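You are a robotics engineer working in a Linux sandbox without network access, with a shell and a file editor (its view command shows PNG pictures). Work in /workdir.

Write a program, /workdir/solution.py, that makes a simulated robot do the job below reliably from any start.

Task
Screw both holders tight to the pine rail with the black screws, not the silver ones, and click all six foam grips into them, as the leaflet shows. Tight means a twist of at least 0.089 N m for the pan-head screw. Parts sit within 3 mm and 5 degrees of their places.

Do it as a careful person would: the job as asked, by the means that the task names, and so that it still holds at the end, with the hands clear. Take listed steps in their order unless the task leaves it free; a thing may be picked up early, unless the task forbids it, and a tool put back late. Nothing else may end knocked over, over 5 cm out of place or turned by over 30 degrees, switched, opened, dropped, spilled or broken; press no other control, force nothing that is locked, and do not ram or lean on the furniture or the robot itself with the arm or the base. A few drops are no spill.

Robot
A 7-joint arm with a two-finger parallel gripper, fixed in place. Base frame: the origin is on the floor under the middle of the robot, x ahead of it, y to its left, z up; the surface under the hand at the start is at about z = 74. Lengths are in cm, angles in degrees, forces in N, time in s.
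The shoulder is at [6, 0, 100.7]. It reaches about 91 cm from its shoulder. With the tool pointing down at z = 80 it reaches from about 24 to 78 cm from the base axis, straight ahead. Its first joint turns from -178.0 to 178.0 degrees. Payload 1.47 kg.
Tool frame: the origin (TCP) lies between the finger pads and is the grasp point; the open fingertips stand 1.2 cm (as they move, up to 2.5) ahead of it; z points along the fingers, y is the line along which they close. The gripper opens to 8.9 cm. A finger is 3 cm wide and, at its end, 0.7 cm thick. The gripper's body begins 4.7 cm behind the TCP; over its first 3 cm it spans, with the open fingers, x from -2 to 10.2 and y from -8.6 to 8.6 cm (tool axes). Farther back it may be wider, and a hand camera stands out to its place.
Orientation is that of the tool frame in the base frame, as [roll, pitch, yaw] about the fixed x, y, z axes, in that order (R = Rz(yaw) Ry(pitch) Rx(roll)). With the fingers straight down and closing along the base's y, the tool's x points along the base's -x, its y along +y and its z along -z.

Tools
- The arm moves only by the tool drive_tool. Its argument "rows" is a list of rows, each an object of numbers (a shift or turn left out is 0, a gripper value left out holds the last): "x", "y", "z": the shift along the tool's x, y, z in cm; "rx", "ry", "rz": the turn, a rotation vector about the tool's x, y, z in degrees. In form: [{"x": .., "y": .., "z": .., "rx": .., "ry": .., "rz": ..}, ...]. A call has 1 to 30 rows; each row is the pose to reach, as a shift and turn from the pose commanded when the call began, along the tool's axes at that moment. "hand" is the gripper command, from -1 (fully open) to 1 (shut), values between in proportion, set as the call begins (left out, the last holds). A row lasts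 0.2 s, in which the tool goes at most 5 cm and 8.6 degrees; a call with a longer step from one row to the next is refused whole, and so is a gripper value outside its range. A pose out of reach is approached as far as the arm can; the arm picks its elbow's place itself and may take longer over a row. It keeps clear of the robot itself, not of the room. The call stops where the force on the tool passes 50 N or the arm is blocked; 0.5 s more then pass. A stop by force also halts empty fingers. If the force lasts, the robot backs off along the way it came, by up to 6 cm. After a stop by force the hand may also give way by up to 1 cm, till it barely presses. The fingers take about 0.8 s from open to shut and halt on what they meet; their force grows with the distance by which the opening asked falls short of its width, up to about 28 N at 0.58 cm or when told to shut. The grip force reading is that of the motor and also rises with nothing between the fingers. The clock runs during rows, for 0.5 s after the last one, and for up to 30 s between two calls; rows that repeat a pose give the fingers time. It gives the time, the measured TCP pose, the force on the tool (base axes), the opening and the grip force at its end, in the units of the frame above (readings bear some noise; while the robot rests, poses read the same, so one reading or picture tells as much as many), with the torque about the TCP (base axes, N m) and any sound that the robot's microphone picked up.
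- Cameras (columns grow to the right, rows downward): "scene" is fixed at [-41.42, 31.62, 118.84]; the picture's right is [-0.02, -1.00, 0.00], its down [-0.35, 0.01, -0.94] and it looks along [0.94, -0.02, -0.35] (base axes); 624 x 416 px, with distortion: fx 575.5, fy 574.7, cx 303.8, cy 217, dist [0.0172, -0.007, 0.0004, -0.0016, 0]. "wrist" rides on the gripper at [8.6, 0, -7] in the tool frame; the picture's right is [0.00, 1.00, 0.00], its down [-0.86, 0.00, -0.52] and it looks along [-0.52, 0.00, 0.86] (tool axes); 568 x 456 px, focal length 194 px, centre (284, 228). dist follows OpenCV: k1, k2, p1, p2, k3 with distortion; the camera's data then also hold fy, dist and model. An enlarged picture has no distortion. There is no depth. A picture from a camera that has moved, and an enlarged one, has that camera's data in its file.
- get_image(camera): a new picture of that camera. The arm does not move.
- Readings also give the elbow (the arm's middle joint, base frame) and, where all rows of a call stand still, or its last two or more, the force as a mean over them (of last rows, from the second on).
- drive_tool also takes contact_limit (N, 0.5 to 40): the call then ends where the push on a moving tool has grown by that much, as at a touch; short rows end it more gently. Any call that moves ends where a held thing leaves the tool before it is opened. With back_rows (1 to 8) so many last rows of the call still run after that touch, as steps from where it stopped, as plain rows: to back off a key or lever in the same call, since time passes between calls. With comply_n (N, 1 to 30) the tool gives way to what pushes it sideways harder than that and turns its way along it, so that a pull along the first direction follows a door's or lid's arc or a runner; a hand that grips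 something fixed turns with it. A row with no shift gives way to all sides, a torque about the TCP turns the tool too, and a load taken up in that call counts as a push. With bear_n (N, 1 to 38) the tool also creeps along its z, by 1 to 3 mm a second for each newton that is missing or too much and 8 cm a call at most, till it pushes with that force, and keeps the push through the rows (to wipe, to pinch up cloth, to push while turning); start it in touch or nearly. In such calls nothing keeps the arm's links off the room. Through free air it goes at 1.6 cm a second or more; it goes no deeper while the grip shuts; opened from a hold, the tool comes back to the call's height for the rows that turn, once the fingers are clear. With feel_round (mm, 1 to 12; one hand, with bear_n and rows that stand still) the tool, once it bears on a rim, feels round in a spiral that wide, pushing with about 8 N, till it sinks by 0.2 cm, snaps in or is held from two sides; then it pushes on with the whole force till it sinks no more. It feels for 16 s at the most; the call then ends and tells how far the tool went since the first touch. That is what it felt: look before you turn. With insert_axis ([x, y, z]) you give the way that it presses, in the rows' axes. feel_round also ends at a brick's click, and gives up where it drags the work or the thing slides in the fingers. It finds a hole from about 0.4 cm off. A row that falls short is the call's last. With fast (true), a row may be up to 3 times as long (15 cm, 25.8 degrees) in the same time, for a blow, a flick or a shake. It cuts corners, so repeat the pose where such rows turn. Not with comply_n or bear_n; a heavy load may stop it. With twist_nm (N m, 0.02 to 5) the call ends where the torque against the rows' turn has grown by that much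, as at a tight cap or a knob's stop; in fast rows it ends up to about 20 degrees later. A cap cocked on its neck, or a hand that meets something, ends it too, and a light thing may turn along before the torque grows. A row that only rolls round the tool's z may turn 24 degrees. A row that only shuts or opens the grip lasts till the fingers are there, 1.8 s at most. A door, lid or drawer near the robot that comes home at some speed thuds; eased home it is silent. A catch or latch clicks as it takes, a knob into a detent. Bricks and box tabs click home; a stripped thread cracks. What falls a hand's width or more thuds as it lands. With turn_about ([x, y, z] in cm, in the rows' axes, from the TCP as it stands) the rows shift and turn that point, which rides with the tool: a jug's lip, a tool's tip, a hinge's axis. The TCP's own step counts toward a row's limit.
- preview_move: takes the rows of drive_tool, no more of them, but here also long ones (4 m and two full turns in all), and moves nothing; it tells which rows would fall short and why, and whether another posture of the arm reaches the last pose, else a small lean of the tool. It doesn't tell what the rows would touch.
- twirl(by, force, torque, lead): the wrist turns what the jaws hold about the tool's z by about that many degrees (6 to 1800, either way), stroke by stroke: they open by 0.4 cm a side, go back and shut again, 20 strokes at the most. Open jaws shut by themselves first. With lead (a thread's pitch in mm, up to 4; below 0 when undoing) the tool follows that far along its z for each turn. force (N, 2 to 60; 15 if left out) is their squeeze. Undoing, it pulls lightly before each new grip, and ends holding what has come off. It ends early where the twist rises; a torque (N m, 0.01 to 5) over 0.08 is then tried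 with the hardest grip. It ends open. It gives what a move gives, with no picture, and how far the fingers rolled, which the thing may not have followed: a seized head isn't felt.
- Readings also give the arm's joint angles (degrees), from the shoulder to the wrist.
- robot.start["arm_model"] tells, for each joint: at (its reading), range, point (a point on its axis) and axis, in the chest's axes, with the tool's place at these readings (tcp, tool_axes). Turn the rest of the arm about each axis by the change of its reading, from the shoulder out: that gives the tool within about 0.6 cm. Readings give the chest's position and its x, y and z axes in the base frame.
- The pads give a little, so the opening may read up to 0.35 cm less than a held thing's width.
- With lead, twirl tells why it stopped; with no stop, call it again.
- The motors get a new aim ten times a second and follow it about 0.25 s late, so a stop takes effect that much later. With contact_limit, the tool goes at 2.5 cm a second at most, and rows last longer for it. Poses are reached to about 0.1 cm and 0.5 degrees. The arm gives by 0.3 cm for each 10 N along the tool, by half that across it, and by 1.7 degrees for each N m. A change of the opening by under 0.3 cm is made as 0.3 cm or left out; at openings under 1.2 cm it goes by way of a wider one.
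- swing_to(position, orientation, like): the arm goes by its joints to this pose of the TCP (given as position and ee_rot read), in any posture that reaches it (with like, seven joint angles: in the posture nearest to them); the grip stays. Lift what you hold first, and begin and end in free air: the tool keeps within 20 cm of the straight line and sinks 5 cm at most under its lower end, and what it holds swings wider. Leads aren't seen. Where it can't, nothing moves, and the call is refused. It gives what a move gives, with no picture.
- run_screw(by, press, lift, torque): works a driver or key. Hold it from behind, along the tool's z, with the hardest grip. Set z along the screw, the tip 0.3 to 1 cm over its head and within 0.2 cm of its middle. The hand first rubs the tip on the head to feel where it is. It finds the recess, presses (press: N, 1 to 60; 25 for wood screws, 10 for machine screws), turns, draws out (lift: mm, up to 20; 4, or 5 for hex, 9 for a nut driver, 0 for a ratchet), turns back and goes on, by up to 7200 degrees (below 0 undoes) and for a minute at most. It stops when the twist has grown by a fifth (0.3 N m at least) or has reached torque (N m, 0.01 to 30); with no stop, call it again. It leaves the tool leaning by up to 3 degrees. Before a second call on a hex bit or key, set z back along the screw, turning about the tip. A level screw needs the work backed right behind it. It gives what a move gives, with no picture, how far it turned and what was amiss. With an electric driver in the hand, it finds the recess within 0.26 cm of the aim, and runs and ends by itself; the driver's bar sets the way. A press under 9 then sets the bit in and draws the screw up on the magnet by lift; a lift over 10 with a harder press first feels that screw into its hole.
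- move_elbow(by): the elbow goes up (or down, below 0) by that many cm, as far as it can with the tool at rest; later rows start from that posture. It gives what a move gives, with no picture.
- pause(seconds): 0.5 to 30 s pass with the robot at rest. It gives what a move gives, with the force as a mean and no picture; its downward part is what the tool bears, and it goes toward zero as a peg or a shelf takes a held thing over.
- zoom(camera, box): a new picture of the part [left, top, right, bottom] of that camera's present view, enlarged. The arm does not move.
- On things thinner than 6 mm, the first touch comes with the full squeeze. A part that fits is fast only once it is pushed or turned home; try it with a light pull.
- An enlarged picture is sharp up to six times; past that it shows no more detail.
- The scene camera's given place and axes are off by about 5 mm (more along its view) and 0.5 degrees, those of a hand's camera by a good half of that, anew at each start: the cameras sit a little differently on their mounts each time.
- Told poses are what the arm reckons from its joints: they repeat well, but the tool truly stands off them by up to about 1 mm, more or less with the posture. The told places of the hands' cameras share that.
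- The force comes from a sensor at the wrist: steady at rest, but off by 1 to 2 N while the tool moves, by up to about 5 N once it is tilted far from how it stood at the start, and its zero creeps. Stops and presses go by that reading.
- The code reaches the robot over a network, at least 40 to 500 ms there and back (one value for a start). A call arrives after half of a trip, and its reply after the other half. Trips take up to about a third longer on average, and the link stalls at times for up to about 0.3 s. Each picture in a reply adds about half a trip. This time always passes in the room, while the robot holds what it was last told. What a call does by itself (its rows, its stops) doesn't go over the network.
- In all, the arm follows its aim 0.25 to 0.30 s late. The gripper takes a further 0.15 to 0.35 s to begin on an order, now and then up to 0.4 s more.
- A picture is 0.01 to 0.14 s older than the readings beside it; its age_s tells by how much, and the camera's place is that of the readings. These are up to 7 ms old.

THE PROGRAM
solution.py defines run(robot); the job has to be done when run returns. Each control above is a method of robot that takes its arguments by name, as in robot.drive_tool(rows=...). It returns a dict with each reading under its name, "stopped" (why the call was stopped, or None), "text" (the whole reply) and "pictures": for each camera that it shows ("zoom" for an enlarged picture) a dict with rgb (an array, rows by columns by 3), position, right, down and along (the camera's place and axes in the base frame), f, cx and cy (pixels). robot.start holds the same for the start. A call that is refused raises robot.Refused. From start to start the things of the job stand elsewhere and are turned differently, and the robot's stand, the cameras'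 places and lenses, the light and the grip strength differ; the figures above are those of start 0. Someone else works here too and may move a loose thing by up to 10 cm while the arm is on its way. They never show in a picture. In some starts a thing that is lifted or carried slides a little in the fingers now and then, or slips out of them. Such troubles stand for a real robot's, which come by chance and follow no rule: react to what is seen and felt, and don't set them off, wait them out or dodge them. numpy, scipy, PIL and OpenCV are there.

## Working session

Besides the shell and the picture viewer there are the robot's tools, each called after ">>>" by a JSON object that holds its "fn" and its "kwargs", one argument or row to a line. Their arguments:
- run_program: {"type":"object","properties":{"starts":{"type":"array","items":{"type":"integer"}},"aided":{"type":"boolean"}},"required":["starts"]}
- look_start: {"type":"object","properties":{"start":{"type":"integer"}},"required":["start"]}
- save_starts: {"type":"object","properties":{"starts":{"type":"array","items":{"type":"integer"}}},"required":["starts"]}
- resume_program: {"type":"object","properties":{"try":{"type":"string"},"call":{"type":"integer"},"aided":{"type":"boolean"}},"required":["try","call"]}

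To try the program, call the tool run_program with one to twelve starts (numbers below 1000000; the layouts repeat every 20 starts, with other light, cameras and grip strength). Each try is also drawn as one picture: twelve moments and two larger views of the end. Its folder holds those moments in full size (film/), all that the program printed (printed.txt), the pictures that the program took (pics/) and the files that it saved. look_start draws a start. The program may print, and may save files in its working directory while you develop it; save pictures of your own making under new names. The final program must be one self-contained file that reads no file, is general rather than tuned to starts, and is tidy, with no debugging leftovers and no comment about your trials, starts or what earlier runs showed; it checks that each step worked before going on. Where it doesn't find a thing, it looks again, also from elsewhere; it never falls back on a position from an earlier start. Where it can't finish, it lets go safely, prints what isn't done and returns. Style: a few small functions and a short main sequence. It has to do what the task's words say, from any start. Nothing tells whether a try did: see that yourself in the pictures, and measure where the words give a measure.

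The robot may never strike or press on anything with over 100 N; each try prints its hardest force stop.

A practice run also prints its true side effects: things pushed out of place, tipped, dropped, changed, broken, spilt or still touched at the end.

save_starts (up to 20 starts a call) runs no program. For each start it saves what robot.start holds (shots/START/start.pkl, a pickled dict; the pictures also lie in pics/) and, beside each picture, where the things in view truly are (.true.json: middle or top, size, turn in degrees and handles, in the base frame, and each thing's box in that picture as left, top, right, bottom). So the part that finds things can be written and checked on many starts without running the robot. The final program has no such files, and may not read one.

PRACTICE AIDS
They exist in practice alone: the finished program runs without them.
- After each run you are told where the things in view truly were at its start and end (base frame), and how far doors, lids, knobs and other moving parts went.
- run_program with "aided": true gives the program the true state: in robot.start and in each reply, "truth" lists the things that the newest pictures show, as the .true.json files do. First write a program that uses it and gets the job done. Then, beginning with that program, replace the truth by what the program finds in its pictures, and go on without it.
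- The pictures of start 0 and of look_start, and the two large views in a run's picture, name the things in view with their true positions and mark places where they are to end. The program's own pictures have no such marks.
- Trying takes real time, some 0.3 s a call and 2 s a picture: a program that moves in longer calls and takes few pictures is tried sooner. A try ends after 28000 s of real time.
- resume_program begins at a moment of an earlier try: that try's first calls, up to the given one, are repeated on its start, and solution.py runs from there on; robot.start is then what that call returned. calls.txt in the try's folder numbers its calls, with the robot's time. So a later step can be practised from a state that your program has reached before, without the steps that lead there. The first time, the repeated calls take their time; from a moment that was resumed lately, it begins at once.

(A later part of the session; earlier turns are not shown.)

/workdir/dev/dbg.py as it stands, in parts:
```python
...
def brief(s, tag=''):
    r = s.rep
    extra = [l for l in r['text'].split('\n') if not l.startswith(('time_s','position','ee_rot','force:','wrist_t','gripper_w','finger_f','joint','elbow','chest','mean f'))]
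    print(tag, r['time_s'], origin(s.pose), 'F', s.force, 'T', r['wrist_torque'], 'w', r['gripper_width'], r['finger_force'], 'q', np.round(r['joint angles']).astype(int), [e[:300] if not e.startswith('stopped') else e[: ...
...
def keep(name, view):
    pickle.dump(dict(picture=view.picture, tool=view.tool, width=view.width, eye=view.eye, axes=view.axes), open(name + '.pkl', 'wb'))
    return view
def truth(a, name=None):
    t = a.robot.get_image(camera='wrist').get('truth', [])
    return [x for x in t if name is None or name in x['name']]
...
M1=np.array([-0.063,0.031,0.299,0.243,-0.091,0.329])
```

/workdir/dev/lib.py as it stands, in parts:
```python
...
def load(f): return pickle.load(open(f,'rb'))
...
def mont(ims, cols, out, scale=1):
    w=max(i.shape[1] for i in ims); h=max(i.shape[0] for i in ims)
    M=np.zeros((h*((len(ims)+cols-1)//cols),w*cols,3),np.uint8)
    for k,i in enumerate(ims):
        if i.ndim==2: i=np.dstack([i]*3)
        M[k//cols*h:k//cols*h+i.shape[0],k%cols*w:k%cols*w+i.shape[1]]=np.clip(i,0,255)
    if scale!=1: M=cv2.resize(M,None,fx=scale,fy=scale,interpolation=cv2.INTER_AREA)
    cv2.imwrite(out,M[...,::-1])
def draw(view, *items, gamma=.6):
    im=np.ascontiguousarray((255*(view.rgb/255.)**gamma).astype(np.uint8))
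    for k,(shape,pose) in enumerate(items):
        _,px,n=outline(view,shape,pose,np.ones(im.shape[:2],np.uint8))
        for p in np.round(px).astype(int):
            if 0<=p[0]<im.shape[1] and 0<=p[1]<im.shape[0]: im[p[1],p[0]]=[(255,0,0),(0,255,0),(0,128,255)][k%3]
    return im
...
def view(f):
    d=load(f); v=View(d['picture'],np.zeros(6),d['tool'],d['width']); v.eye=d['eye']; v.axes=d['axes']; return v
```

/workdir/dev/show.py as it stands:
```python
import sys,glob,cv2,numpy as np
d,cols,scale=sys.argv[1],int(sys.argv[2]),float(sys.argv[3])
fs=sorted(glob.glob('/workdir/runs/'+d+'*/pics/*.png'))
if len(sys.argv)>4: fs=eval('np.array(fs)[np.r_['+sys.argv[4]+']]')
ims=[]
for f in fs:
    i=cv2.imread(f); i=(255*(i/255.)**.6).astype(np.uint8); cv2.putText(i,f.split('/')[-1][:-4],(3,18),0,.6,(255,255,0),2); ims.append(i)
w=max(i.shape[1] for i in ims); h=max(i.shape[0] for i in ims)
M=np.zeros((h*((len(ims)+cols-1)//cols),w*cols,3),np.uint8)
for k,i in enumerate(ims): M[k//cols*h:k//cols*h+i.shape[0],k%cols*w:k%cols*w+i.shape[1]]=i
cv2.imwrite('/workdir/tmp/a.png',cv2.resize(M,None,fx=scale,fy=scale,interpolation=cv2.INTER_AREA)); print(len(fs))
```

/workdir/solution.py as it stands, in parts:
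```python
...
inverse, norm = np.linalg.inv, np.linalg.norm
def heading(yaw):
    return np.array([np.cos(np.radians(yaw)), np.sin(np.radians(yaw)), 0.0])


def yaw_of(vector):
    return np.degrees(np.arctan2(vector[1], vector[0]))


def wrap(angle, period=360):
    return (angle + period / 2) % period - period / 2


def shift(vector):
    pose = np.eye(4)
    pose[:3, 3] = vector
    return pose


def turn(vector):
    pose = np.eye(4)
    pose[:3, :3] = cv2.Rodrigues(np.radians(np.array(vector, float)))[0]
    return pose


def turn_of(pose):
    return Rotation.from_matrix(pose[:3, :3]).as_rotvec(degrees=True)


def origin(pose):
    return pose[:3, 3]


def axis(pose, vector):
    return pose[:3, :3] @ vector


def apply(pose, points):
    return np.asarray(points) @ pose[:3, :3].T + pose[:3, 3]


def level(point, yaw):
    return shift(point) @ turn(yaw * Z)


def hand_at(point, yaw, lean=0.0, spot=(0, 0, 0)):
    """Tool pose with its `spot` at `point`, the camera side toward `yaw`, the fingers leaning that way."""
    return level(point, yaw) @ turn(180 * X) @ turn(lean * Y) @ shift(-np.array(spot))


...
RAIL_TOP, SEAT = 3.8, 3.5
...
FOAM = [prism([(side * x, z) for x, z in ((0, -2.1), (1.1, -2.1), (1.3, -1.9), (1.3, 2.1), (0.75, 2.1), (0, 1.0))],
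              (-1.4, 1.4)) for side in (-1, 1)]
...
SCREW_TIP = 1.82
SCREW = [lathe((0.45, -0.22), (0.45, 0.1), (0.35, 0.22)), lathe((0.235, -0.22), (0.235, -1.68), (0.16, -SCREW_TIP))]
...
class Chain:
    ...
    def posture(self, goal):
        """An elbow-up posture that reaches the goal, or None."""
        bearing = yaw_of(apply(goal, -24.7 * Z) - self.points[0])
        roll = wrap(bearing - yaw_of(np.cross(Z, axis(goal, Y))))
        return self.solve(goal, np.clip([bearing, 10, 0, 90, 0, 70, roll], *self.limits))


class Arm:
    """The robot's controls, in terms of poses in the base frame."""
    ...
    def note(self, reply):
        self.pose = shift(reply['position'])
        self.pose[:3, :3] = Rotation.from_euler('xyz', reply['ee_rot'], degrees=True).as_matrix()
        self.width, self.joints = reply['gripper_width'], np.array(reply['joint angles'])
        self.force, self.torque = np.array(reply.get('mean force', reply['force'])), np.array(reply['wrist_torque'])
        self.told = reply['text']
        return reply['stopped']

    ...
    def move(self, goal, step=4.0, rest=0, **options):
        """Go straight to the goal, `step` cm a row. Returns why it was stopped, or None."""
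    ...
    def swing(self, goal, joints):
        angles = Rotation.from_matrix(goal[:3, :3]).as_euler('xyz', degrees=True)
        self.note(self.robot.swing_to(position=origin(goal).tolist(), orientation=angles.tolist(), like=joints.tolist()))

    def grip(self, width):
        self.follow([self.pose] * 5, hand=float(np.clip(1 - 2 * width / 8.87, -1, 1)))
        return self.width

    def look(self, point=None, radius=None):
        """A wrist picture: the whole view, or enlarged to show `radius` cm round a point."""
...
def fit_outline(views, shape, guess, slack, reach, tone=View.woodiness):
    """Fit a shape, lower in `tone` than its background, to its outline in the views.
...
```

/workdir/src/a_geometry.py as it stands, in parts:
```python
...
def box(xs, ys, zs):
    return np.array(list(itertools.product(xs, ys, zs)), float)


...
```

```bash
cd /workdir && cat > tmp/common.py <<'EOF'
RAIL = level([52.521, 35.121, 74.03], -45.03)
ST = dict(arm_model={'at': [79.52, -24.31, -0.07, 132.26, 0.0, 72.07, -100.48], 'range': [[-175.0, 175.0], [-116.0, 118.0], [-175.0, 175.0], [-3.0, 181.0], [-175.0, 175.0], [-95.0, 178.0], [-175.0, 175.0]], 'point': [[6.0, 0.0, 0.0], [6.0, 0.0, 0.0], [3.81, -11.86, 26.7], [4.68, -7.16, 28.86], [11.08, 27.22, 25.68], [11.08, 27.22, 25.68], [12.46, 34.69, 15.98]], 'axis': [[0.0, 0.0, 1.0], [-0.9833, 0.1819, 0.0], [-0.0749, -0.4048, 0.9113], [-0.9831, 0.1829, 0.0005], [0.1739, 0.9353, -0.3082], [-0.9831, 0.1829, 0.0004], [-0.0005, -0.0003, -1.0]], 'tcp': [12.46, 34.69, 1.0], 'tool_axes': [[-1.0, 0.001, 0.0005], [0.001, 1.0, -0.0003], [-0.0005, -0.0003, -1.0]]}, **{'chest position': [-0.01, 0, 100.7]})
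def resume(robot):
    st = dict(robot.drive_tool(rows=[{}])); st.update(ST); st['pictures'] = robot.get_image(camera='wrist')['pictures']
    robot.start = st
    a = Arm(robot); a.mount = M1
    return a
def up(pose, dz): return shift(dz * Z) @ pose
def hop(a, goal, z=95):
    a.move(up(a.pose, max(0, z - a.pose[2, 3])))
    top = up(goal, max(0, z - goal[2, 3]))
    a.swing(top, a.chain.posture(top)); a.move(up(goal, 1)); a.move(goal)
def see_screw(a, head, yaw, name):
    """yaw: tip -> head"""
    S = level([head[0], head[1], 74.47], yaw) @ turn(81 * Y)
    v = keep(name, a.look(origin(S), 2.5))
    S, q = fit_outline([v], SCREW, S, np.array([.03, .5, .5, 20, .5, 0]), .4)
    print('screw', origin(S), yaw_of(axis(S, Z)), q, [t for t in truth(a, 'pan-head') if norm(t['centre'] - origin(S)) < 3])
    return S
def stage_screw(a, c, yaw):
    y = 45 + wrap(yaw - 45, 180)
    a.grip(2.4)
    hop(a, hand_at([*c, 78], y, 0, (0, 0, 2.5)))
    S = see_screw(a, [*c, 0] - .75 * heading(yaw), yaw + 180, 's0')
    p = apply(S, -.3 * Z); p[2] = 74.13
    a.move(hand_at(p, y + wrap(yaw_of(axis(S, Z)) - y, 180), 0, (0, 0, 2.5)), 1); a.grip(0); a.brief('top grip')
    G = inverse(S) @ a.pose
    S = RAIL @ level([2, -15, .46], 180) @ turn(81 * Y)
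    hop(a, S @ G, 84); a.brief('laid'); a.grip(2.4); a.move(up(a.pose, 4))
    return see_screw(a, origin(S), yaw_of(axis(S, Z)), 's1')
def lean_pick(a, S):
    P = hand_at(origin(S), yaw_of(-axis(S, Z)), 62, (-1.13, 0, 2.15))
    hop(a, up(P, 1), 84); a.brief('pre'); keep('pre', a.look(origin(S), 2.5))
    a.move(P, .2, contact_limit=3); a.brief('at'); print(origin(P)); a.grip(0); a.brief('lean grip')
    G = inverse(S) @ a.pose
    a.move(up(a.pose, 4), 1)
    v = keep('held', a.look(origin(a.pose @ inverse(G)), 2.5))
    T, q = fit_outline([v], SCREW, a.pose @ inverse(G), np.array([.05, .1, .2, 5, 5, 0]), .3)
    d = G @ inverse(a.pose) @ T; print('in hand', origin(d), turn_of(d), q, [t for t in truth(a, 'pan-head') if t['centre'][2] > 75])
    return inverse(T) @ a.pose
EOF
cat > tmp/e2.py <<'EOF'
def run(robot):
    a = resume(robot)
    S = stage_screw(a, (54.4, 7.6), -102)
    G = lean_pick(a, S)
    u = 20.8
    S = RAIL @ shift([u, 0, 3.8 + SCREW_TIP])
    for yaw in (0, 180):
        P = S @ turn(yaw * Z) @ G
        if axis(P, Z) @ axis(RAIL, X) < 0: break
    hop(a, up(P, .5), 90); a.brief('over'); print(origin(P), axis(P, Z)); keep('over', a.look(apply(RAIL, [u, 0, 4.5]), 2.5))
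    a.move(up(P, -.7), .06, contact_limit=2); a.brief('in'); keep('in', a.look(apply(RAIL, [u, 0, 4.5]), 2.5))
    print([t for t in truth(a, 'pan-head') if t['centre'][2] > 75])
    a.grip(2); keep('free', a.look(apply(RAIL, [u, 0, 4.5]), 2.5))
    a.move(up(a.pose, 4)); robot.pause(seconds=3); keep('left', a.look(apply(RAIL, [u, 0, 4.5]), 2.5))
    print([t for t in truth(a, 'pan-head') if t['centre'][2] > 75])
EOF
cat src/*.py dev/dbg.py tmp/common.py tmp/e2.py > solution.py
```

```text
(no output)
```

>>> {"fn": "resume_program", "kwargs": {
  "try": "013_start1",
  "call": 53,
  "aided": true
}}

```text
start 1: the program ran to its end; ended at 144 s after 43 calls; force stops 0; side effects: none; picture: runs/014_start1/film.png
truly, at the start (base frame, cm): three-slot holder middle [26.2, 31.8, 77.0], turned -53.0 degrees; three-slot holder middle [39.4, 31.9, 77.0], turned 129.0 degrees; foam grip middle [11.0, 62.4, 75.3], turned 130.0 degrees; foam grip middle [31.0, 66.1, 75.3], turned 146.0 degrees; foam grip middle [51.7, 49.0, 75.3], turned 110.0 degrees; foam grip middle [37.4, 60.7, 75.3], turned -138.0 degrees; foam grip middle [25.5, 71.4, 75.3], turned -171.0 degrees; foam grip middle [23.8, 61.9, 75.3], turned 165.0 degrees; pan-head screw middle [54.4, 7.6, 74.4], turned -102.0 degrees; boxed screw middle [14.3, 46.5, 74.7], turned 85.0 degrees; boxed screw middle [11.4, 49.1, 74.7], turned -102.0 degrees; boxed screw middle [16.2, 48.4, 74.7], turned -147.0 degrees; screw carton middle [13.6, 48.6, 74.8], turned -41.0 degrees; boxed screw middle [13.1, 50.8, 74.7], turned -88.0 degrees
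truly, at the end (base frame, cm): three-slot holder middle [44.4, 43.2, 80.5], turned -45.0 degrees; three-slot holder middle [60.7, 27.0, 80.5], turned 135.0 degrees; foam grip middle [11.0, 62.4, 75.3], turned 130.0 degrees; foam grip middle [31.0, 66.1, 75.3], turned 146.0 degrees; foam grip middle [51.7, 49.0, 75.3], turned 110.0 degrees; foam grip middle [37.4, 60.7, 75.3], turned -138.0 degrees; foam grip middle [25.5, 71.4, 75.3], turned -171.0 degrees; foam grip middle [23.8, 61.9, 75.3], turned 165.0 degrees; pan-head screw middle [67.2, 20.4, 78.5], turned -30.0 degrees; pan-head screw middle [53.5, 17.7, 74.3], turned -113.0 degrees; pan-head screw middle [56.3, 1.8, 74.3], turned -150.0 degrees; pan-head screw middle [58.7, 15.5, 74.3], turned -96.0 degrees; way bar (green end pushed in: it drives in; red: o middle [82.6, 22.1, 84.8], slid to 0.5 (shut -0.5, open 0.5); electric cross screwdriver middle [82.7, 22.5, 89.9], turned -12.0 degrees; tool block middle [82.7, 22.6, 77.5], turned -12.0 degrees; screw block middle [65.6, 0.8, 75.1], turned -45.0 degrees
truly, parts that move: way bar (green end pushed in: it drives in; red: o slides from -5 (shut) to 5 (open) mm: 5 at the start, 5 to 5 on the way, 5 at the end; electric cross screwdriver shaft turns from 0 (shut) to 360 (open) degrees: 0 at the start, 0 to 0 on the way, 0 at the end
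screw [54.56  8.31 74.46] 77.71918843281667 0.7333333333333333 [{'name': 'pan-head screw', 'centre': [54.4, 7.6, 74.4], 'size': [0.9, 0.9, 2.0], 'yaw': -102.0, 'tilt': 81, 'foot_top_z': [73.7, 75.0]}]
top grip 98.7 [54.55  8.04 76.66] F [0.45 0.13 0.18] T [0.0, 0.06, 0.0] w 0.92 28.0 q [  9  23   0 124   0  33 -68] 
laid 103.6 [43.5  22.98 76.67] F [-0.1  0.5  0.1] T [-0.07, -0.02, 0.0] w 0.92 27.7 q [  30   16    1  135    0   29 -103] 
screw [43.37 23.16 74.47] 131.38893136751093 0.7327586206896551 [{'name': 'pan-head screw', 'centre': [43.9, 22.6, 74.3], 'size': [0.9, 0.9, 2.0], 'yaw': 11.0, 'tilt': 81, 'foot_top_z': [73.6, 75.0]}]
pre 116.6 [42.43 24.17 77.49] F [ 2.8  2.2 -0.4] T [-0.15, 0.19, -0.47] w 2.39 0.1 q [ 65  32  -6 122 -60  69 153] 
at 119.2 [42.44 24.15 76.53] F [2.1 2.  0.8] T [-0.17, 0.16, -0.45] w 2.39 0.0 q [ 65  34  -6 122 -60  69 154] ['stopped in row 6: the force on the tool changed by as much as was aske']
[42.46 24.18 76.48]
lean grip 121.9 [42.46 24.18 76.55] F [2.3  2.27 0.09] T [-0.14, 0.17, -0.42] w 0.88 28.0 q [ 65  34  -6 122 -60  69 154] 
in hand [-0.01  0.01 -0.  ] [-0.86 -1.26  0.  ] 0.7281553398058253 [{'name': 'pan-head screw', 'centre': [43.9, 22.6, 78.3], 'size': [0.9, 0.9, 2.0], 'yaw': 12.0, 'tilt': 81, 'foot_top_z': [77.6, 79.0]}]
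over 131.1 [68.53 19.19 81.9 ] F [-0.1 -0.8  0.4] T [0.09, -0.04, -0.03] w 0.88 28.1 q [10 57  3 54 12 79 54] 
[68.5  19.14 81.36] [-0.23  0.21 -0.95]
in 135.2 [68.49 19.15 81.02] F [-0.5 -1.4 -0.2] T [0.08, -0.08, -0.03] w 0.88 27.8 q [10 58  3 55 12 78 54] ['stopped in row 15: the force on the tool changed by as much as was ask']
[{'name': 'pan-head screw', 'centre': [67.2, 20.4, 78.5], 'size': [0.9, 0.9, 2.0], 'yaw': -30.0, 'tilt': 0, 'foot_top_z': [77.5, 79.5]}]
[{'name': 'pan-head screw', 'centre': [67.2, 20.4, 78.5], 'size': [0.9, 0.9, 2.0], 'yaw': -30.0, 'tilt': 0, 'foot_top_z': [77.5, 79.5]}]
```

```bash
cd /workdir && sed -i "s#/pics/\*.png#/pics/*'+(sys.argv[5] if len(sys.argv)>5 else '')+'.png#; s#if len(sys.argv)>4:#if len(sys.argv)>4 and sys.argv[4]!='all':#" dev/show.py && python dev/show.py 014 4 .6 all zoom; tail -2 runs/014_start1/calls.txt
```

```text
8
95 143.7 s zoom
96 143.9 s get_image
```

View /workdir/tmp/a.png

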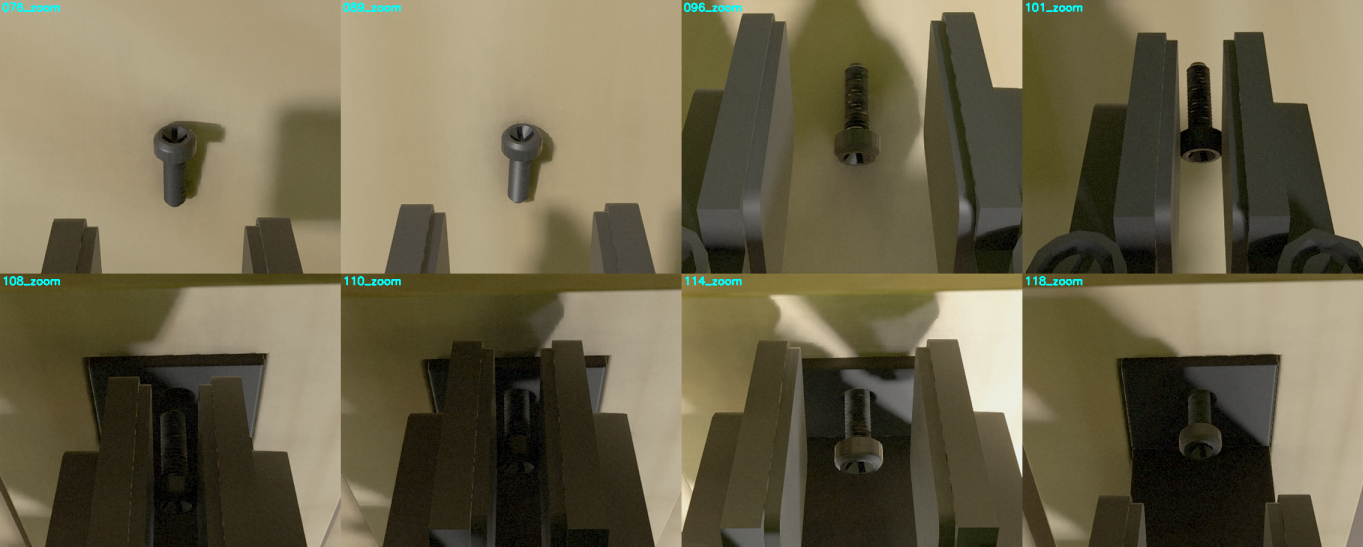

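```bash
cd /workdir && cat > tmp/e3.py <<'EOF'
def run(robot):
    a = resume(robot)
    D = level([82.7, 22.55, 74.6], -12)
    G = hand_at([0, 0, 17.9], 180, -50, (0, 0, .7))
    a.move(up(a.pose, 12)); a.grip(7.5)
    P = D @ G @ shift(-7 * Z)
    a.swing(up(P, 8), a.chain.posture(up(P, 8))); a.move(P); a.brief('pre')
    keep('dpre', a.look())
    a.move(D @ G, 1); a.grip(0); G = inverse(D) @ a.pose; a.brief('grip')
    a.move(up(a.pose, 12), 1); a.brief('up')
    keep('dheld', a.look()); 
    S = RAIL @ shift([20.8, 0, 5.5])
    P = S @ turn(30 * Z) @ G
    a.move(up(P, 7)); keep('dtip', a.look(origin(a.pose @ inverse(G)), 2.5))
    a.move(up(P, .6)); a.brief('over'); keep('dover', a.look(origin(S), 2.5))
    print(origin(S), origin(a.pose @ inverse(G)), [t for t in truth(a) if 'shaft' in t['name'] or 'pan-h' in t['name'] and t['centre'][2] > 75])
    f0 = a.force
    a.move(up(P, -.6), .06, contact_limit=2); a.brief('touch'); print(origin(a.pose @ inverse(G))); keep('dtouch', a.look(origin(S), 2.5))
    P = a.pose
    for k in range(30):
        a.move(up(P, -.3), .1, rest=8); P = a.pose
        print(k, origin(a.pose @ inverse(G)), a.force - f0, a.torque, [l for l in a.told.split('\n') if 'sound' in l or 'hear' in l], [(t['centre'], t['yaw'], t['tilt']) for t in truth(a, 'pan-h') if t['centre'][2] > 75] if k % 3 == 0 else '')
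        if (a.force - f0)[2] > 22: break
    keep('dend', a.look(origin(S), 2.5))
    for k in range(3): a.note(robot.pause(seconds=1)); a.brief()
    a.move(up(a.pose, 3), .5); keep('dout', a.look(origin(S), 2.5))
EOF
cat src/*.py dev/dbg.py tmp/common.py tmp/e3.py > solution.py
```

```text
(no output)
```

>>> {"fn": "resume_program", "kwargs": {
  "try": "014_start1",
  "call": 94,
  "aided": true
}}

```text
start 1: the program ran to its end; ended at 210 s after 38 calls; force stops 0; side effects: hr tools power is still touched; picture: runs/015_start1/film.png
truly, at the start (base frame, cm): three-slot holder middle [26.2, 31.8, 77.0], turned -53.0 degrees; three-slot holder middle [39.4, 31.9, 77.0], turned 129.0 degrees; foam grip middle [11.0, 62.4, 75.3], turned 130.0 degrees; foam grip middle [31.0, 66.1, 75.3], turned 146.0 degrees; foam grip middle [51.7, 49.0, 75.3], turned 110.0 degrees; foam grip middle [37.4, 60.7, 75.3], turned -138.0 degrees; foam grip middle [25.5, 71.4, 75.3], turned -171.0 degrees; foam grip middle [23.8, 61.9, 75.3], turned 165.0 degrees; pan-head screw middle [54.4, 7.6, 74.4], turned -102.0 degrees; boxed screw middle [14.3, 46.5, 74.7], turned 85.0 degrees; boxed screw middle [11.4, 49.1, 74.7], turned -102.0 degrees; boxed screw middle [16.2, 48.4, 74.7], turned -147.0 degrees; screw carton middle [13.6, 48.6, 74.8], turned -41.0 degrees; boxed screw middle [13.1, 50.8, 74.7], turned -88.0 degrees
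truly, at the end (base frame, cm): three-slot holder middle [44.4, 43.2, 80.5], turned -45.0 degrees; three-slot holder middle [60.6, 27.0, 80.5], turned 135.0 degrees; foam grip middle [11.0, 62.4, 75.3], turned 130.0 degrees; foam grip middle [31.0, 66.1, 75.3], turned 146.0 degrees; foam grip middle [51.7, 49.0, 75.3], turned 110.0 degrees; foam grip middle [37.4, 60.7, 75.3], turned -138.0 degrees; foam grip middle [25.5, 71.4, 75.3], turned -171.0 degrees; foam grip middle [23.8, 61.9, 75.3], turned 165.0 degrees; electric cross screwdriver middle [67.2, 20.4, 94.6], turned -15.0 degrees; way bar (green end pushed in: it drives in; red: o middle [67.0, 19.9, 89.5], slid to 0.5 (shut -0.5, open 0.5); electric cross screwdriver shaft middle [67.1, 20.4, 84.2], turned to -2224.5 degrees (shut 0.0, open 360.0); tool block middle [82.7, 22.6, 77.5], turned -12.0 degrees; rack top rail middle [52.5, 35.1, 75.9], turned -45.0 degrees; screw block middle [65.6, 0.8, 75.1], turned -45.0 degrees; leaflet middle [68.9, 52.8, 87.3], turned -44.0 degrees
truly, parts that move: way bar (green end pushed in: it drives in; red: o slides from -5 (shut) to 5 (open) mm: 5 at the start, 5 to 5 on the way, 5 at the end; electric cross screwdriver shaft turns from 0 (shut) to 360 (open) degrees: 0 at the start, -2224.5 to 0 on the way, -2224.5 at the end
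pre 154.5 [76.89 23.78 97.41] F [ 1.7  1.8 -0.1] T [-0.15, 0.16, -0.27] w 7.52 0.1 q [  34   34  -15   87  -49   25 -105] 
grip 159.5 [82.08 22.62 92.97] F [1.42 2.03 0.8 ] T [-0.19, 0.09, -0.27] w 4.19 28.0 q [  28   46  -13   74  -46   24 -109] 
up 162.8 [ 82.11  22.63 104.92] F [ 1.6  1.9 -3.8] T [-0.16, 0.1, -0.26] w 4.19 28.2 q [  24   40   -5   67  -38   36 -123] 
over 166.5 [66.55 20.46 98.43] F [ 1.9  2.  -3.7] T [-0.16, 0.14, -0.28] w 4.19 28.1 q [ 34  14 -11 112 -65  29 -89] 
[67.22 20.41 79.53] [67.1  20.36 80.06] [{'name': 'pan-head screw', 'centre': [67.2, 20.4, 78.5], 'size': [0.9, 0.9, 2.0], 'yaw': -30.0, 'tilt': 0, 'foot_top_z': [77.5, 79.5]}, {'name': 'electric cross screwdriver shaft', 'centre': [67.2, 20.4, 85.0], 'moves': 'turns', 'axis': [0.0, 0.0, 1.0], 'pivot': [67.1, 20.4, 80.0], 'now': -0.0, 'shut_open': [0.0, 360.0]}]
touch 171.1 [66.61 20.5  97.67] F [ 1.4  1.9 -2.7] T [-0.11, 0.11, -0.23] w 4.19 27.6 q [ 38  15 -16 112 -65  28 -88] ['stopped in row 17: the force on the tool changed by as much as was ask']
[67.18 20.37 79.3 ]
0 [67.17 20.38 79.25] [-0.85 -0.49  6.17] [-0.2   0.12 -0.25] [] [([67.2, 20.4, 78.4], -117.0, 0)]
1 [67.22 20.37 78.98] [-0.86 -0.34  7.6 ] [-0.23  0.09 -0.27] [] 
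2 [67.21 20.35 78.71] [-1.01 -0.25  7.75] [-0.27  0.11 -0.29] [] 
3 [67.23 20.36 78.41] [-1.16 -0.38  8.36] [-0.28  0.14 -0.28] [] [([67.2, 20.4, 77.7], 169.0, 0)]
4 [67.24 20.36 78.12] [-1.   -0.38  8.07] [-0.32  0.17 -0.18] [] 
5 [67.28 20.36 78.11] [-0.73 -0.29 11.15] [-0.35  0.21  0.01] ['heard: click'] 
6 [67.36 20.36 78.11] [-0.98 -0.88 14.32] [-0.43 -0.46 -0.05] [] [([67.2, 20.4, 77.4], -73.0, 0)]
7 [67.48 20.34 78.06] [-0.93 -1.57 17.51] [-0.42  0.05 -0.08] [] 
8 [67.54 20.32 78.04] [-1.04 -1.72 21.08] [-0.47  0.03 -0.27] [] 
9 [67.66 20.33 78.06] [-1.28 -1.93 24.83] [-0.54  0.21 -0.26] [] [([67.2, 20.4, 77.4], -74.0, 0)]
 204.0 [66.78 20.52 96.42] F [ 0.81  0.09 21.04] T [-0.55, 0.21, -0.27] w 4.19 28.0 q [ 38  16 -16 112 -69  27 -83] 
 205.7 [66.82 20.5  96.39] F [ 1.38  0.11 20.61] T [-0.55, 0.17, -0.26] w 4.19 27.9 q [ 38  16 -16 112 -70  27 -83] 
 207.4 [66.83 20.49 96.38] F [ 1.84  0.17 20.21] T [-0.53, 0.05, -0.26] w 4.19 27.8 q [ 38  16 -16 112 -70  27 -82]
```

```bash
cd /workdir && cat > tmp/t.py <<'EOF'
exec(open('dev/lib.py').read())
D='runs/015_start1/'
ims=[draw(view(D+n+'.pkl')) for n in ['dpre','dheld','dtip','dover','dtouch','dout']]
mont(ims,3,'tmp/a.png',.8)
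EOF
python tmp/t.py
```

```text
(no output)
```

View /workdir/tmp/a.png

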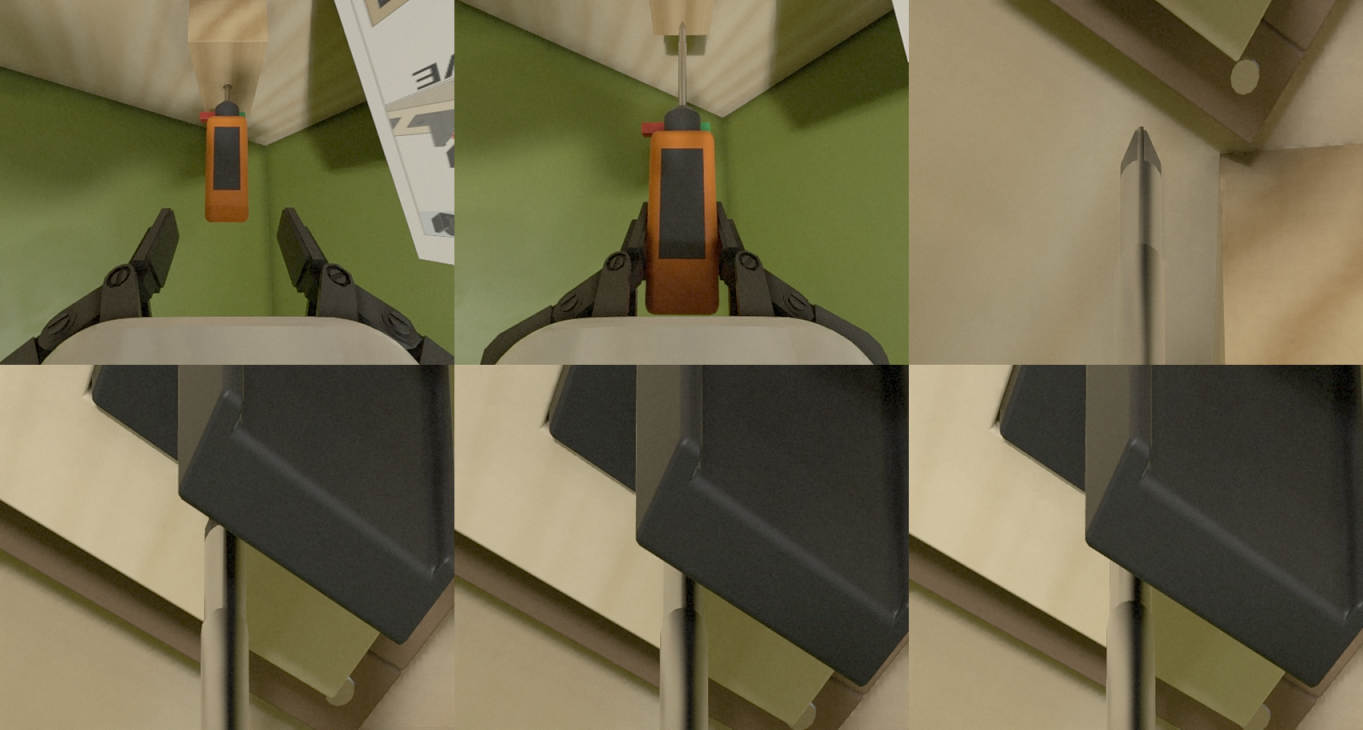

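```bash
cd /workdir && cat >> tmp/common.py <<'EOF'
def see_foam(a, c, yaw, name):
    F = level([c[0], c[1], 75.3], yaw) @ turn(90 * Y)
    v = keep(name, a.look(origin(F), 4))
    F, q = fit_outline([v], FOAM, F, np.array([.03, .5, .5, 10, .3, .3]), .5)
    print('foam', origin(F), yaw_of(axis(F, Z)), q, [t for t in truth(a, 'foam') if norm(t['centre'] - origin(F)) < 3])
    return F
def heard(a): return [l for l in a.told.split('\n') if 'heard' in l]
def foam_in(a, F, u, side):
    yaw = yaw_of(-axis(F, Z))
    P = hand_at(origin(F) - .9 * heading(yaw) - 1.2 * Z, yaw, 62, (-1.5, 0, 2.5))
    a.grip(4.2)
    hop(a, up(P, 3), 90); a.move(P, .5, contact_limit=3); a.grip(0); a.brief('lean grip')
    G = inverse(F) @ a.pose
    a.move(up(a.pose, 4), 1)
    v = keep('held', a.look(origin(a.pose @ inverse(G)), 3.5))
    T, q = fit_outline([v], FOAM, a.pose @ inverse(G), np.array([.1, .1, .3, 1, 3, 1]), .3)
    d = G @ inverse(a.pose) @ T; print('in hand', origin(d), turn_of(d), q)
    F = RAIL @ level([u, 0, SEAT + 6 + 2.1], side)
    P = F @ G
    hop(a, up(P, .5), 92); a.brief('over'); keep('over', a.look(origin(F), 3.5)); f0 = a.force
    for k in range(7):
        a.move(up(P, -.2 * k), .1, rest=2); print(k, apply(inverse(F), origin(a.pose @ inverse(G))), a.force - f0, heard(a))
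    keep('in', a.look(origin(F), 3.5))
    a.grip(4.2); a.move(up(a.pose, 4.5)); keep('left', a.look(origin(F), 3.5))
    print([t for t in truth(a, 'foam') if t['centre'][2] > 77])
EOF
cat > tmp/e4.py <<'EOF'
def run(robot):
    a = resume(robot)
    a.move(up(a.pose, 12)); a.grip(5)
    hop(a, hand_at([11, 62.4, 79], 130, 0, (0, 0, 2.5)))
    F = see_foam(a, [11, 62.4], -50, 'f0')
    a.move(hand_at(origin(F) - .9 * Z, yaw_of(-axis(F, Z)), 0, (0, 0, 2.5)), 1); a.grip(0); a.brief('top grip')
    G = inverse(F) @ a.pose
    F = RAIL @ level([-12, -15, 1.3], 0) @ turn(90 * Y)
    hop(a, F @ G, 86); a.brief('laid'); a.grip(5); a.move(up(a.pose, 4))
    F = see_foam(a, origin(F), yaw_of(axis(F, Z)), 'f1')
    foam_in(a, F, -11.5, 0)
    a.grip(0)
    P = hand_at(apply(RAIL, [-11.5, 0, 9.5]), 135, 0, (0, 0, 2.5))
    a.move(up(P, 3.5)); f0 = a.force
    for k in range(22):
        a.move(up(P, 3 - .2 * k), .1, rest=2); print(k, apply(inverse(P), origin(a.pose)), a.force - f0, heard(a))
        if (a.force - f0)[2] > 30: break
    a.move(up(P, 5)); keep('done', a.look(origin(P), 5))
    print([t for t in truth(a) if t['centre'][2] > 77 and t['name'][:4] in 'foam thre'])
EOF
cat src/*.py dev/dbg.py tmp/common.py tmp/e4.py > solution.py
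```

```text
(no output)
```

>>> {"fn": "resume_program", "kwargs": {
  "try": "014_start1",
  "call": 94,
  "aided": true
}}

```text
start 1: the program crashed; ended at 188 s after 31 calls; force stops 0; side effects: hr grip1 is still touched; picture: runs/016_start1/film.png
truly, at the start (base frame, cm): three-slot holder middle [26.2, 31.8, 77.0], turned -53.0 degrees; three-slot holder middle [39.4, 31.9, 77.0], turned 129.0 degrees; foam grip middle [11.0, 62.4, 75.3], turned 130.0 degrees; foam grip middle [31.0, 66.1, 75.3], turned 146.0 degrees; foam grip middle [51.7, 49.0, 75.3], turned 110.0 degrees; foam grip middle [37.4, 60.7, 75.3], turned -138.0 degrees; foam grip middle [25.5, 71.4, 75.3], turned -171.0 degrees; foam grip middle [23.8, 61.9, 75.3], turned 165.0 degrees; pan-head screw middle [54.4, 7.6, 74.4], turned -102.0 degrees; boxed screw middle [14.3, 46.5, 74.7], turned 85.0 degrees; boxed screw middle [11.4, 49.1, 74.7], turned -102.0 degrees; boxed screw middle [16.2, 48.4, 74.7], turned -147.0 degrees; screw carton middle [13.6, 48.6, 74.8], turned -41.0 degrees; boxed screw middle [13.1, 50.8, 74.7], turned -88.0 degrees
truly, at the end (base frame, cm): three-slot holder middle [44.4, 43.2, 80.5], turned -45.0 degrees; three-slot holder middle [60.7, 27.0, 80.5], turned 135.0 degrees; foam grip middle [33.4, 33.0, 90.6], turned 45.0 degrees; foam grip middle [31.0, 66.1, 75.3], turned 146.0 degrees; foam grip middle [51.7, 49.0, 75.3], turned 110.0 degrees; foam grip middle [37.4, 60.7, 75.3], turned -138.0 degrees; foam grip middle [25.5, 71.4, 75.3], turned -171.0 degrees; foam grip middle [23.8, 61.9, 75.3], turned 165.0 degrees; rack top rail middle [52.5, 35.1, 75.9], turned -45.0 degrees; boxed screw middle [16.2, 48.4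, 74.7], turned -147.0 degrees; boxed screw middle [14.3, 46.5, 74.7], turned 85.0 degrees; screw carton middle [13.6, 48.6, 74.8], turned -41.0 degrees; boxed screw middle [13.1, 50.8, 74.7], turned -88.0 degrees; boxed screw middle [11.4, 49.1, 74.7], turned -102.0 degrees; leaflet middle [68.9, 52.8, 87.3], turned -44.0 degrees
truly, parts that move: way bar (green end pushed in: it drives in; red: o slides from -5 (shut) to 5 (open) mm: 5 at the start, 5 to 5 on the way, 5 at the end
foam [11.05 62.42 75.34] -49.89828778468238 0.7442748091603053 [{'name': 'foam grip', 'centre': [11.0, 62.4, 75.3], 'size': [2.6, 2.8, 4.2], 'yaw': 130.0, 'tilt': 90, 'foot_top_z': [74.0, 76.6]}]
top grip 159.8 [11.03 62.43 77.03] F [0.27 0.26 0.18] T [-0.01, 0.04, -0.01] w 1.87 27.5 q [ 84  44   2  87  -2  49 -43] 
laid 166.7 [33.47 33.01 77.13] F [0.3 0.3 0.3] T [-0.03, 0.04, -0.01] w 1.87 27.7 q [ 49  13   1 138  -1  29 -83] 
foam [33.43 33.05 75.33] -45.25875858872213 0.630188679245283 [{'name': 'foam grip', 'centre': [33.4, 33.1, 75.3], 'size': [2.6, 2.8, 4.2], 'yaw': 135.0, 'tilt': 90, 'foot_top_z': [74.0, 76.6]}]
lean grip 183.8 [35.17 31.34 76.68] F [ 0.92 -2.24  2.99] T [0.0, -0.18, -0.18] w 1.87 28.1 q [  15   35    7  120   54   71 -153] 
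in hand [ 0.08 -0.   -0.05] [-0.01  3.54  0.09] 0.4965986394557823
Traceback (most recent call last):
  File "solution.py", line 455, in run
    foam_in(a, F, -11.5, 0)
    ~~~~~~~^^^^^^^^^^^^^^^^
  File "solution.py", line 439, in foam_in
    hop(a, up(P, .5), 92); a.brief('over'); keep('over', a.look(origin(F), 3.5)); f0 = a.force
    ~~~^^^^^^^^^^^^^^^^^^
  File "solution.py", line 391, in hop
    a.swing(top, a.chain.posture(top)); a.move(up(goal, 1)); a.move(goal)
    ~~~~~~~^^^^^^^^^^^^^^^^^^^^^^^^^^^
  File "solution.py", line 203, in swing
    self.note(self.robot.swing_to(position=origin(goal).tolist(), orientation=angles.tolist(), like=joints.tolist()))
              ~~~~~~~~~~~~~~~~~~~^^^^^^^^^^^^^^^^^^^^^^^^^^^^^^^^^^^^^^^^^^^^^^^^^^^^^^^^^^^^^^^^^^^^^^^^^^^^^^^^^^^
Refused: it found no way there; nothing moved
```

```bash
cd /workdir && sed -i 's/foam_in(a, F, -11.5, 0)/foam_in(a, F, -11.5, 180)/; s/1); a.grip(0); a.brief/1); a.grip(2.1); a.brief/' tmp/e4.py && sed -i "s/a.move(P, .5, contact_limit=3); a.grip(0)/a.move(P, .5, contact_limit=3); a.grip(2.1)/" tmp/common.py && cat src/*.py dev/dbg.py tmp/common.py tmp/e4.py > solution.py
```

```text
(no output)
```

>>> {"fn": "resume_program", "kwargs": {
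  "try": "014_start1",
  "call": 94,
  "aided": true
}}

```text
start 1: the program crashed; ended at 188 s after 31 calls; force stops 0; side effects: hr grip1 is still touched; picture: runs/017_start1/film.png
truly, at the start (base frame, cm): three-slot holder middle [26.2, 31.8, 77.0], turned -53.0 degrees; three-slot holder middle [39.4, 31.9, 77.0], turned 129.0 degrees; foam grip middle [11.0, 62.4, 75.3], turned 130.0 degrees; foam grip middle [31.0, 66.1, 75.3], turned 146.0 degrees; foam grip middle [51.7, 49.0, 75.3], turned 110.0 degrees; foam grip middle [37.4, 60.7, 75.3], turned -138.0 degrees; foam grip middle [25.5, 71.4, 75.3], turned -171.0 degrees; foam grip middle [23.8, 61.9, 75.3], turned 165.0 degrees; pan-head screw middle [54.4, 7.6, 74.4], turned -102.0 degrees; boxed screw middle [14.3, 46.5, 74.7], turned 85.0 degrees; boxed screw middle [11.4, 49.1, 74.7], turned -102.0 degrees; boxed screw middle [16.2, 48.4, 74.7], turned -147.0 degrees; screw carton middle [13.6, 48.6, 74.8], turned -41.0 degrees; boxed screw middle [13.1, 50.8, 74.7], turned -88.0 degrees
truly, at the end (base frame, cm): three-slot holder middle [44.4, 43.2, 80.5], turned -45.0 degrees; three-slot holder middle [60.7, 27.0, 80.5], turned 135.0 degrees; foam grip middle [33.4, 33.1, 90.6], turned -8.0 degrees; foam grip middle [31.0, 66.1, 75.3], turned 146.0 degrees; foam grip middle [51.7, 49.0, 75.3], turned 110.0 degrees; foam grip middle [37.4, 60.7, 75.3], turned -138.0 degrees; foam grip middle [25.5, 71.4, 75.3], turned -171.0 degrees; foam grip middle [23.8, 61.9, 75.3], turned 165.0 degrees; rack top rail middle [52.5, 35.1, 75.9], turned -45.0 degrees; boxed screw middle [16.2, 48.4, 74.7], turned -147.0 degrees; boxed screw middle [14.3, 46.5, 74.7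], turned 85.0 degrees; screw carton middle [13.6, 48.6, 74.8], turned -41.0 degrees; boxed screw middle [13.1, 50.8, 74.7], turned -88.0 degrees; boxed screw middle [11.4, 49.1, 74.7], turned -102.0 degrees; leaflet middle [68.9, 52.8, 87.3], turned -44.0 degrees
truly, parts that move: way bar (green end pushed in: it drives in; red: o slides from -5 (shut) to 5 (open) mm: 5 at the start, 5 to 5 on the way, 5 at the end
foam [11.04 62.38 75.34] -49.87660582703683 0.7169811320754716 [{'name': 'foam grip', 'centre': [11.0, 62.4, 75.3], 'size': [2.6, 2.8, 4.2], 'yaw': 130.0, 'tilt': 90, 'foot_top_z': [74.0, 76.6]}]
top grip 159.8 [11.08 62.34 76.93] F [0.33 0.2  0.69] T [-0.02, 0.04, 0.0] w 2.32 5.4 q [ 84  44   2  87  -2  49 -44] 
laid 167.1 [33.43 33.01 76.92] F [-0.3 -0.3  0.2] T [0.02, -0.05, 0.01] w 2.32 5.4 q [ 48  14   2 137   0  29 -84] 
foam [33.35 33.08 75.34] -44.946262577725136 0.6329588014981273 [{'name': 'foam grip', 'centre': [33.3, 33.1, 75.3], 'size': [2.6, 2.8, 4.2], 'yaw': 135.0, 'tilt': 90, 'foot_top_z': [74.0, 76.6]}]
lean grip 183.7 [35.05 31.39 76.75] F [ 0.54 -2.19  3.51] T [-0.08, -0.15, -0.13] w 2.29 7.1 q [  16   35    6  119   55   72 -154] 
in hand [ 0.06  0.   -0.04] [-0.39  2.17 -0.08] 0.5921052631578947
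Traceback (most recent call last):
  File "solution.py", line 455, in run
    foam_in(a, F, -11.5, 180)
    ~~~~~~~^^^^^^^^^^^^^^^^^^
  File "solution.py", line 439, in foam_in
    hop(a, up(P, .5), 92); a.brief('over'); keep('over', a.look(origin(F), 3.5)); f0 = a.force
    ~~~^^^^^^^^^^^^^^^^^^
  File "solution.py", line 391, in hop
    a.swing(top, a.chain.posture(top)); a.move(up(goal, 1)); a.move(goal)
    ~~~~~~~^^^^^^^^^^^^^^^^^^^^^^^^^^^
  File "solution.py", line 203, in swing
    self.note(self.robot.swing_to(position=origin(goal).tolist(), orientation=angles.tolist(), like=joints.tolist()))
              ~~~~~~~~~~~~~~~~~~~^^^^^^^^^^^^^^^^^^^^^^^^^^^^^^^^^^^^^^^^^^^^^^^^^^^^^^^^^^^^^^^^^^^^^^^^^^^^^^^^^^^
Refused: it found no way there; nothing moved
```

```bash
cd /workdir && cat >> dev/lib.py <<'EOF'
def truths(s):
    T=list(load(f'/workdir/surv/{s}/truth.pkl').values())
    tr=[t for t in T if t['name']=='rack top rail'][0]
    R=level([*tr['centre'][:2],74],tr['yaw'])
    if axis(R,Y)@origin(R)<0: R=R@turn(180*Z)
    return R,T
EOF
cat > tmp/t.py <<'EOF'
exec(open('dev/lib.py').read())
ims=[]
names={}
for s in range(20):
    R,T=truths(s); k=3.2
    im=np.full((int(80*k),int(135*k),3),255,np.uint8)
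    for t in T:
        P=inverse(R)@level(t['centre'],t.get('yaw',0))
        if 'size' not in t or 'boxed' in t['name']: continue
        names.setdefault(t['name'],[]).append([*origin(P)[:2],wrap(yaw_of(axis(P,X)),180),*t['size'],t['foot_top_z'][1]])
        sx,sy,sz=t['size']
        if t.get('tilt',0)>45: sx=sz
        c=apply(P,box((-sx/2,sx/2),(-sy/2,sy/2),(0,)))[[0,1,3,2],:2]
        col={'foa':(0,0,255),'thr':(0,0,0),'pan':(255,0,0),'ele':(255,128,0)}.get(t['name'][:3],(120,120,120))
        cv2.polylines(im,[np.int32((c*[1,-1]+[80,50])*k)],True,col,2 if t['name'][:3]=='pan' else 1)
    sh=apply(inverse(R),[6,0,0]); cv2.putText(im,'%d (%d,%d)'%(s,sh[0],sh[1]),(3,14),0,.5,(0,128,0)); im[-1]=0; im[:,-1]=0
    ims.append(im)
mont(ims,4,'tmp/a.png')
for n,v in names.items(): print(n,len(v),np.min(v,0).round(1),np.max(v,0).round(1))
EOF
python tmp/t.py
```

```text
three-slot holder 40 [-48.2 -23.7 -71.   20.8   3.4   6.   80. ] [33.1 10.9 87.  20.8  3.4  6.  80. ]
foam grip 120 [-53.5 -22.7 -88.    2.6   2.8   4.2  76.6] [-1.2 29.  90.   2.6  2.8  4.2 76.6]
pan-head screw 80 [ -1.8 -25.4 -82.    0.9   0.9   2.   75. ] [48.9  6.4 86.   0.9  0.9  2.  75.7]
rack top rail 20 [-0.  -0.   0.  48.   8.9  3.8 77.8] [ 0.   0.   0.  48.   8.9  3.8 77.8]
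screw carton 20 [-37.1 -18.    4.    8.5   6.    1.6  75.6] [-37.  -17.9   4.    8.5   6.    1.6  75.6]
folded teal t-shirt 16 [-70.5 -10.8  -1.   18.9  22.9   2.1  76.2] [-70.  -10.5   1.   18.9  22.9   2.1  78.3]
electric cross screwdriver 20 [ 30.3  -5.9 -33.    4.2   4.2  13.4  96.6] [41.8 14.4 33.   4.2  4.2 13.4 96.6]
leaflet 17 [ -6.9  20.1 -13.   42.   19.3  26.5 100.5] [ 11.9  28.6   9.   42.   19.3  26.5 100.5]
screw block 19 [ 33.4 -15.1   0.   13.2   3.6   2.2  76.2] [ 33.5 -15.    0.   13.2   3.6   2.2  76.2]
tool block 10 [ 30.2  -5.9 -32.   10.5   7.    7.   81. ] [39.3 14.4 33.  10.5  7.   7.  81. ]
```

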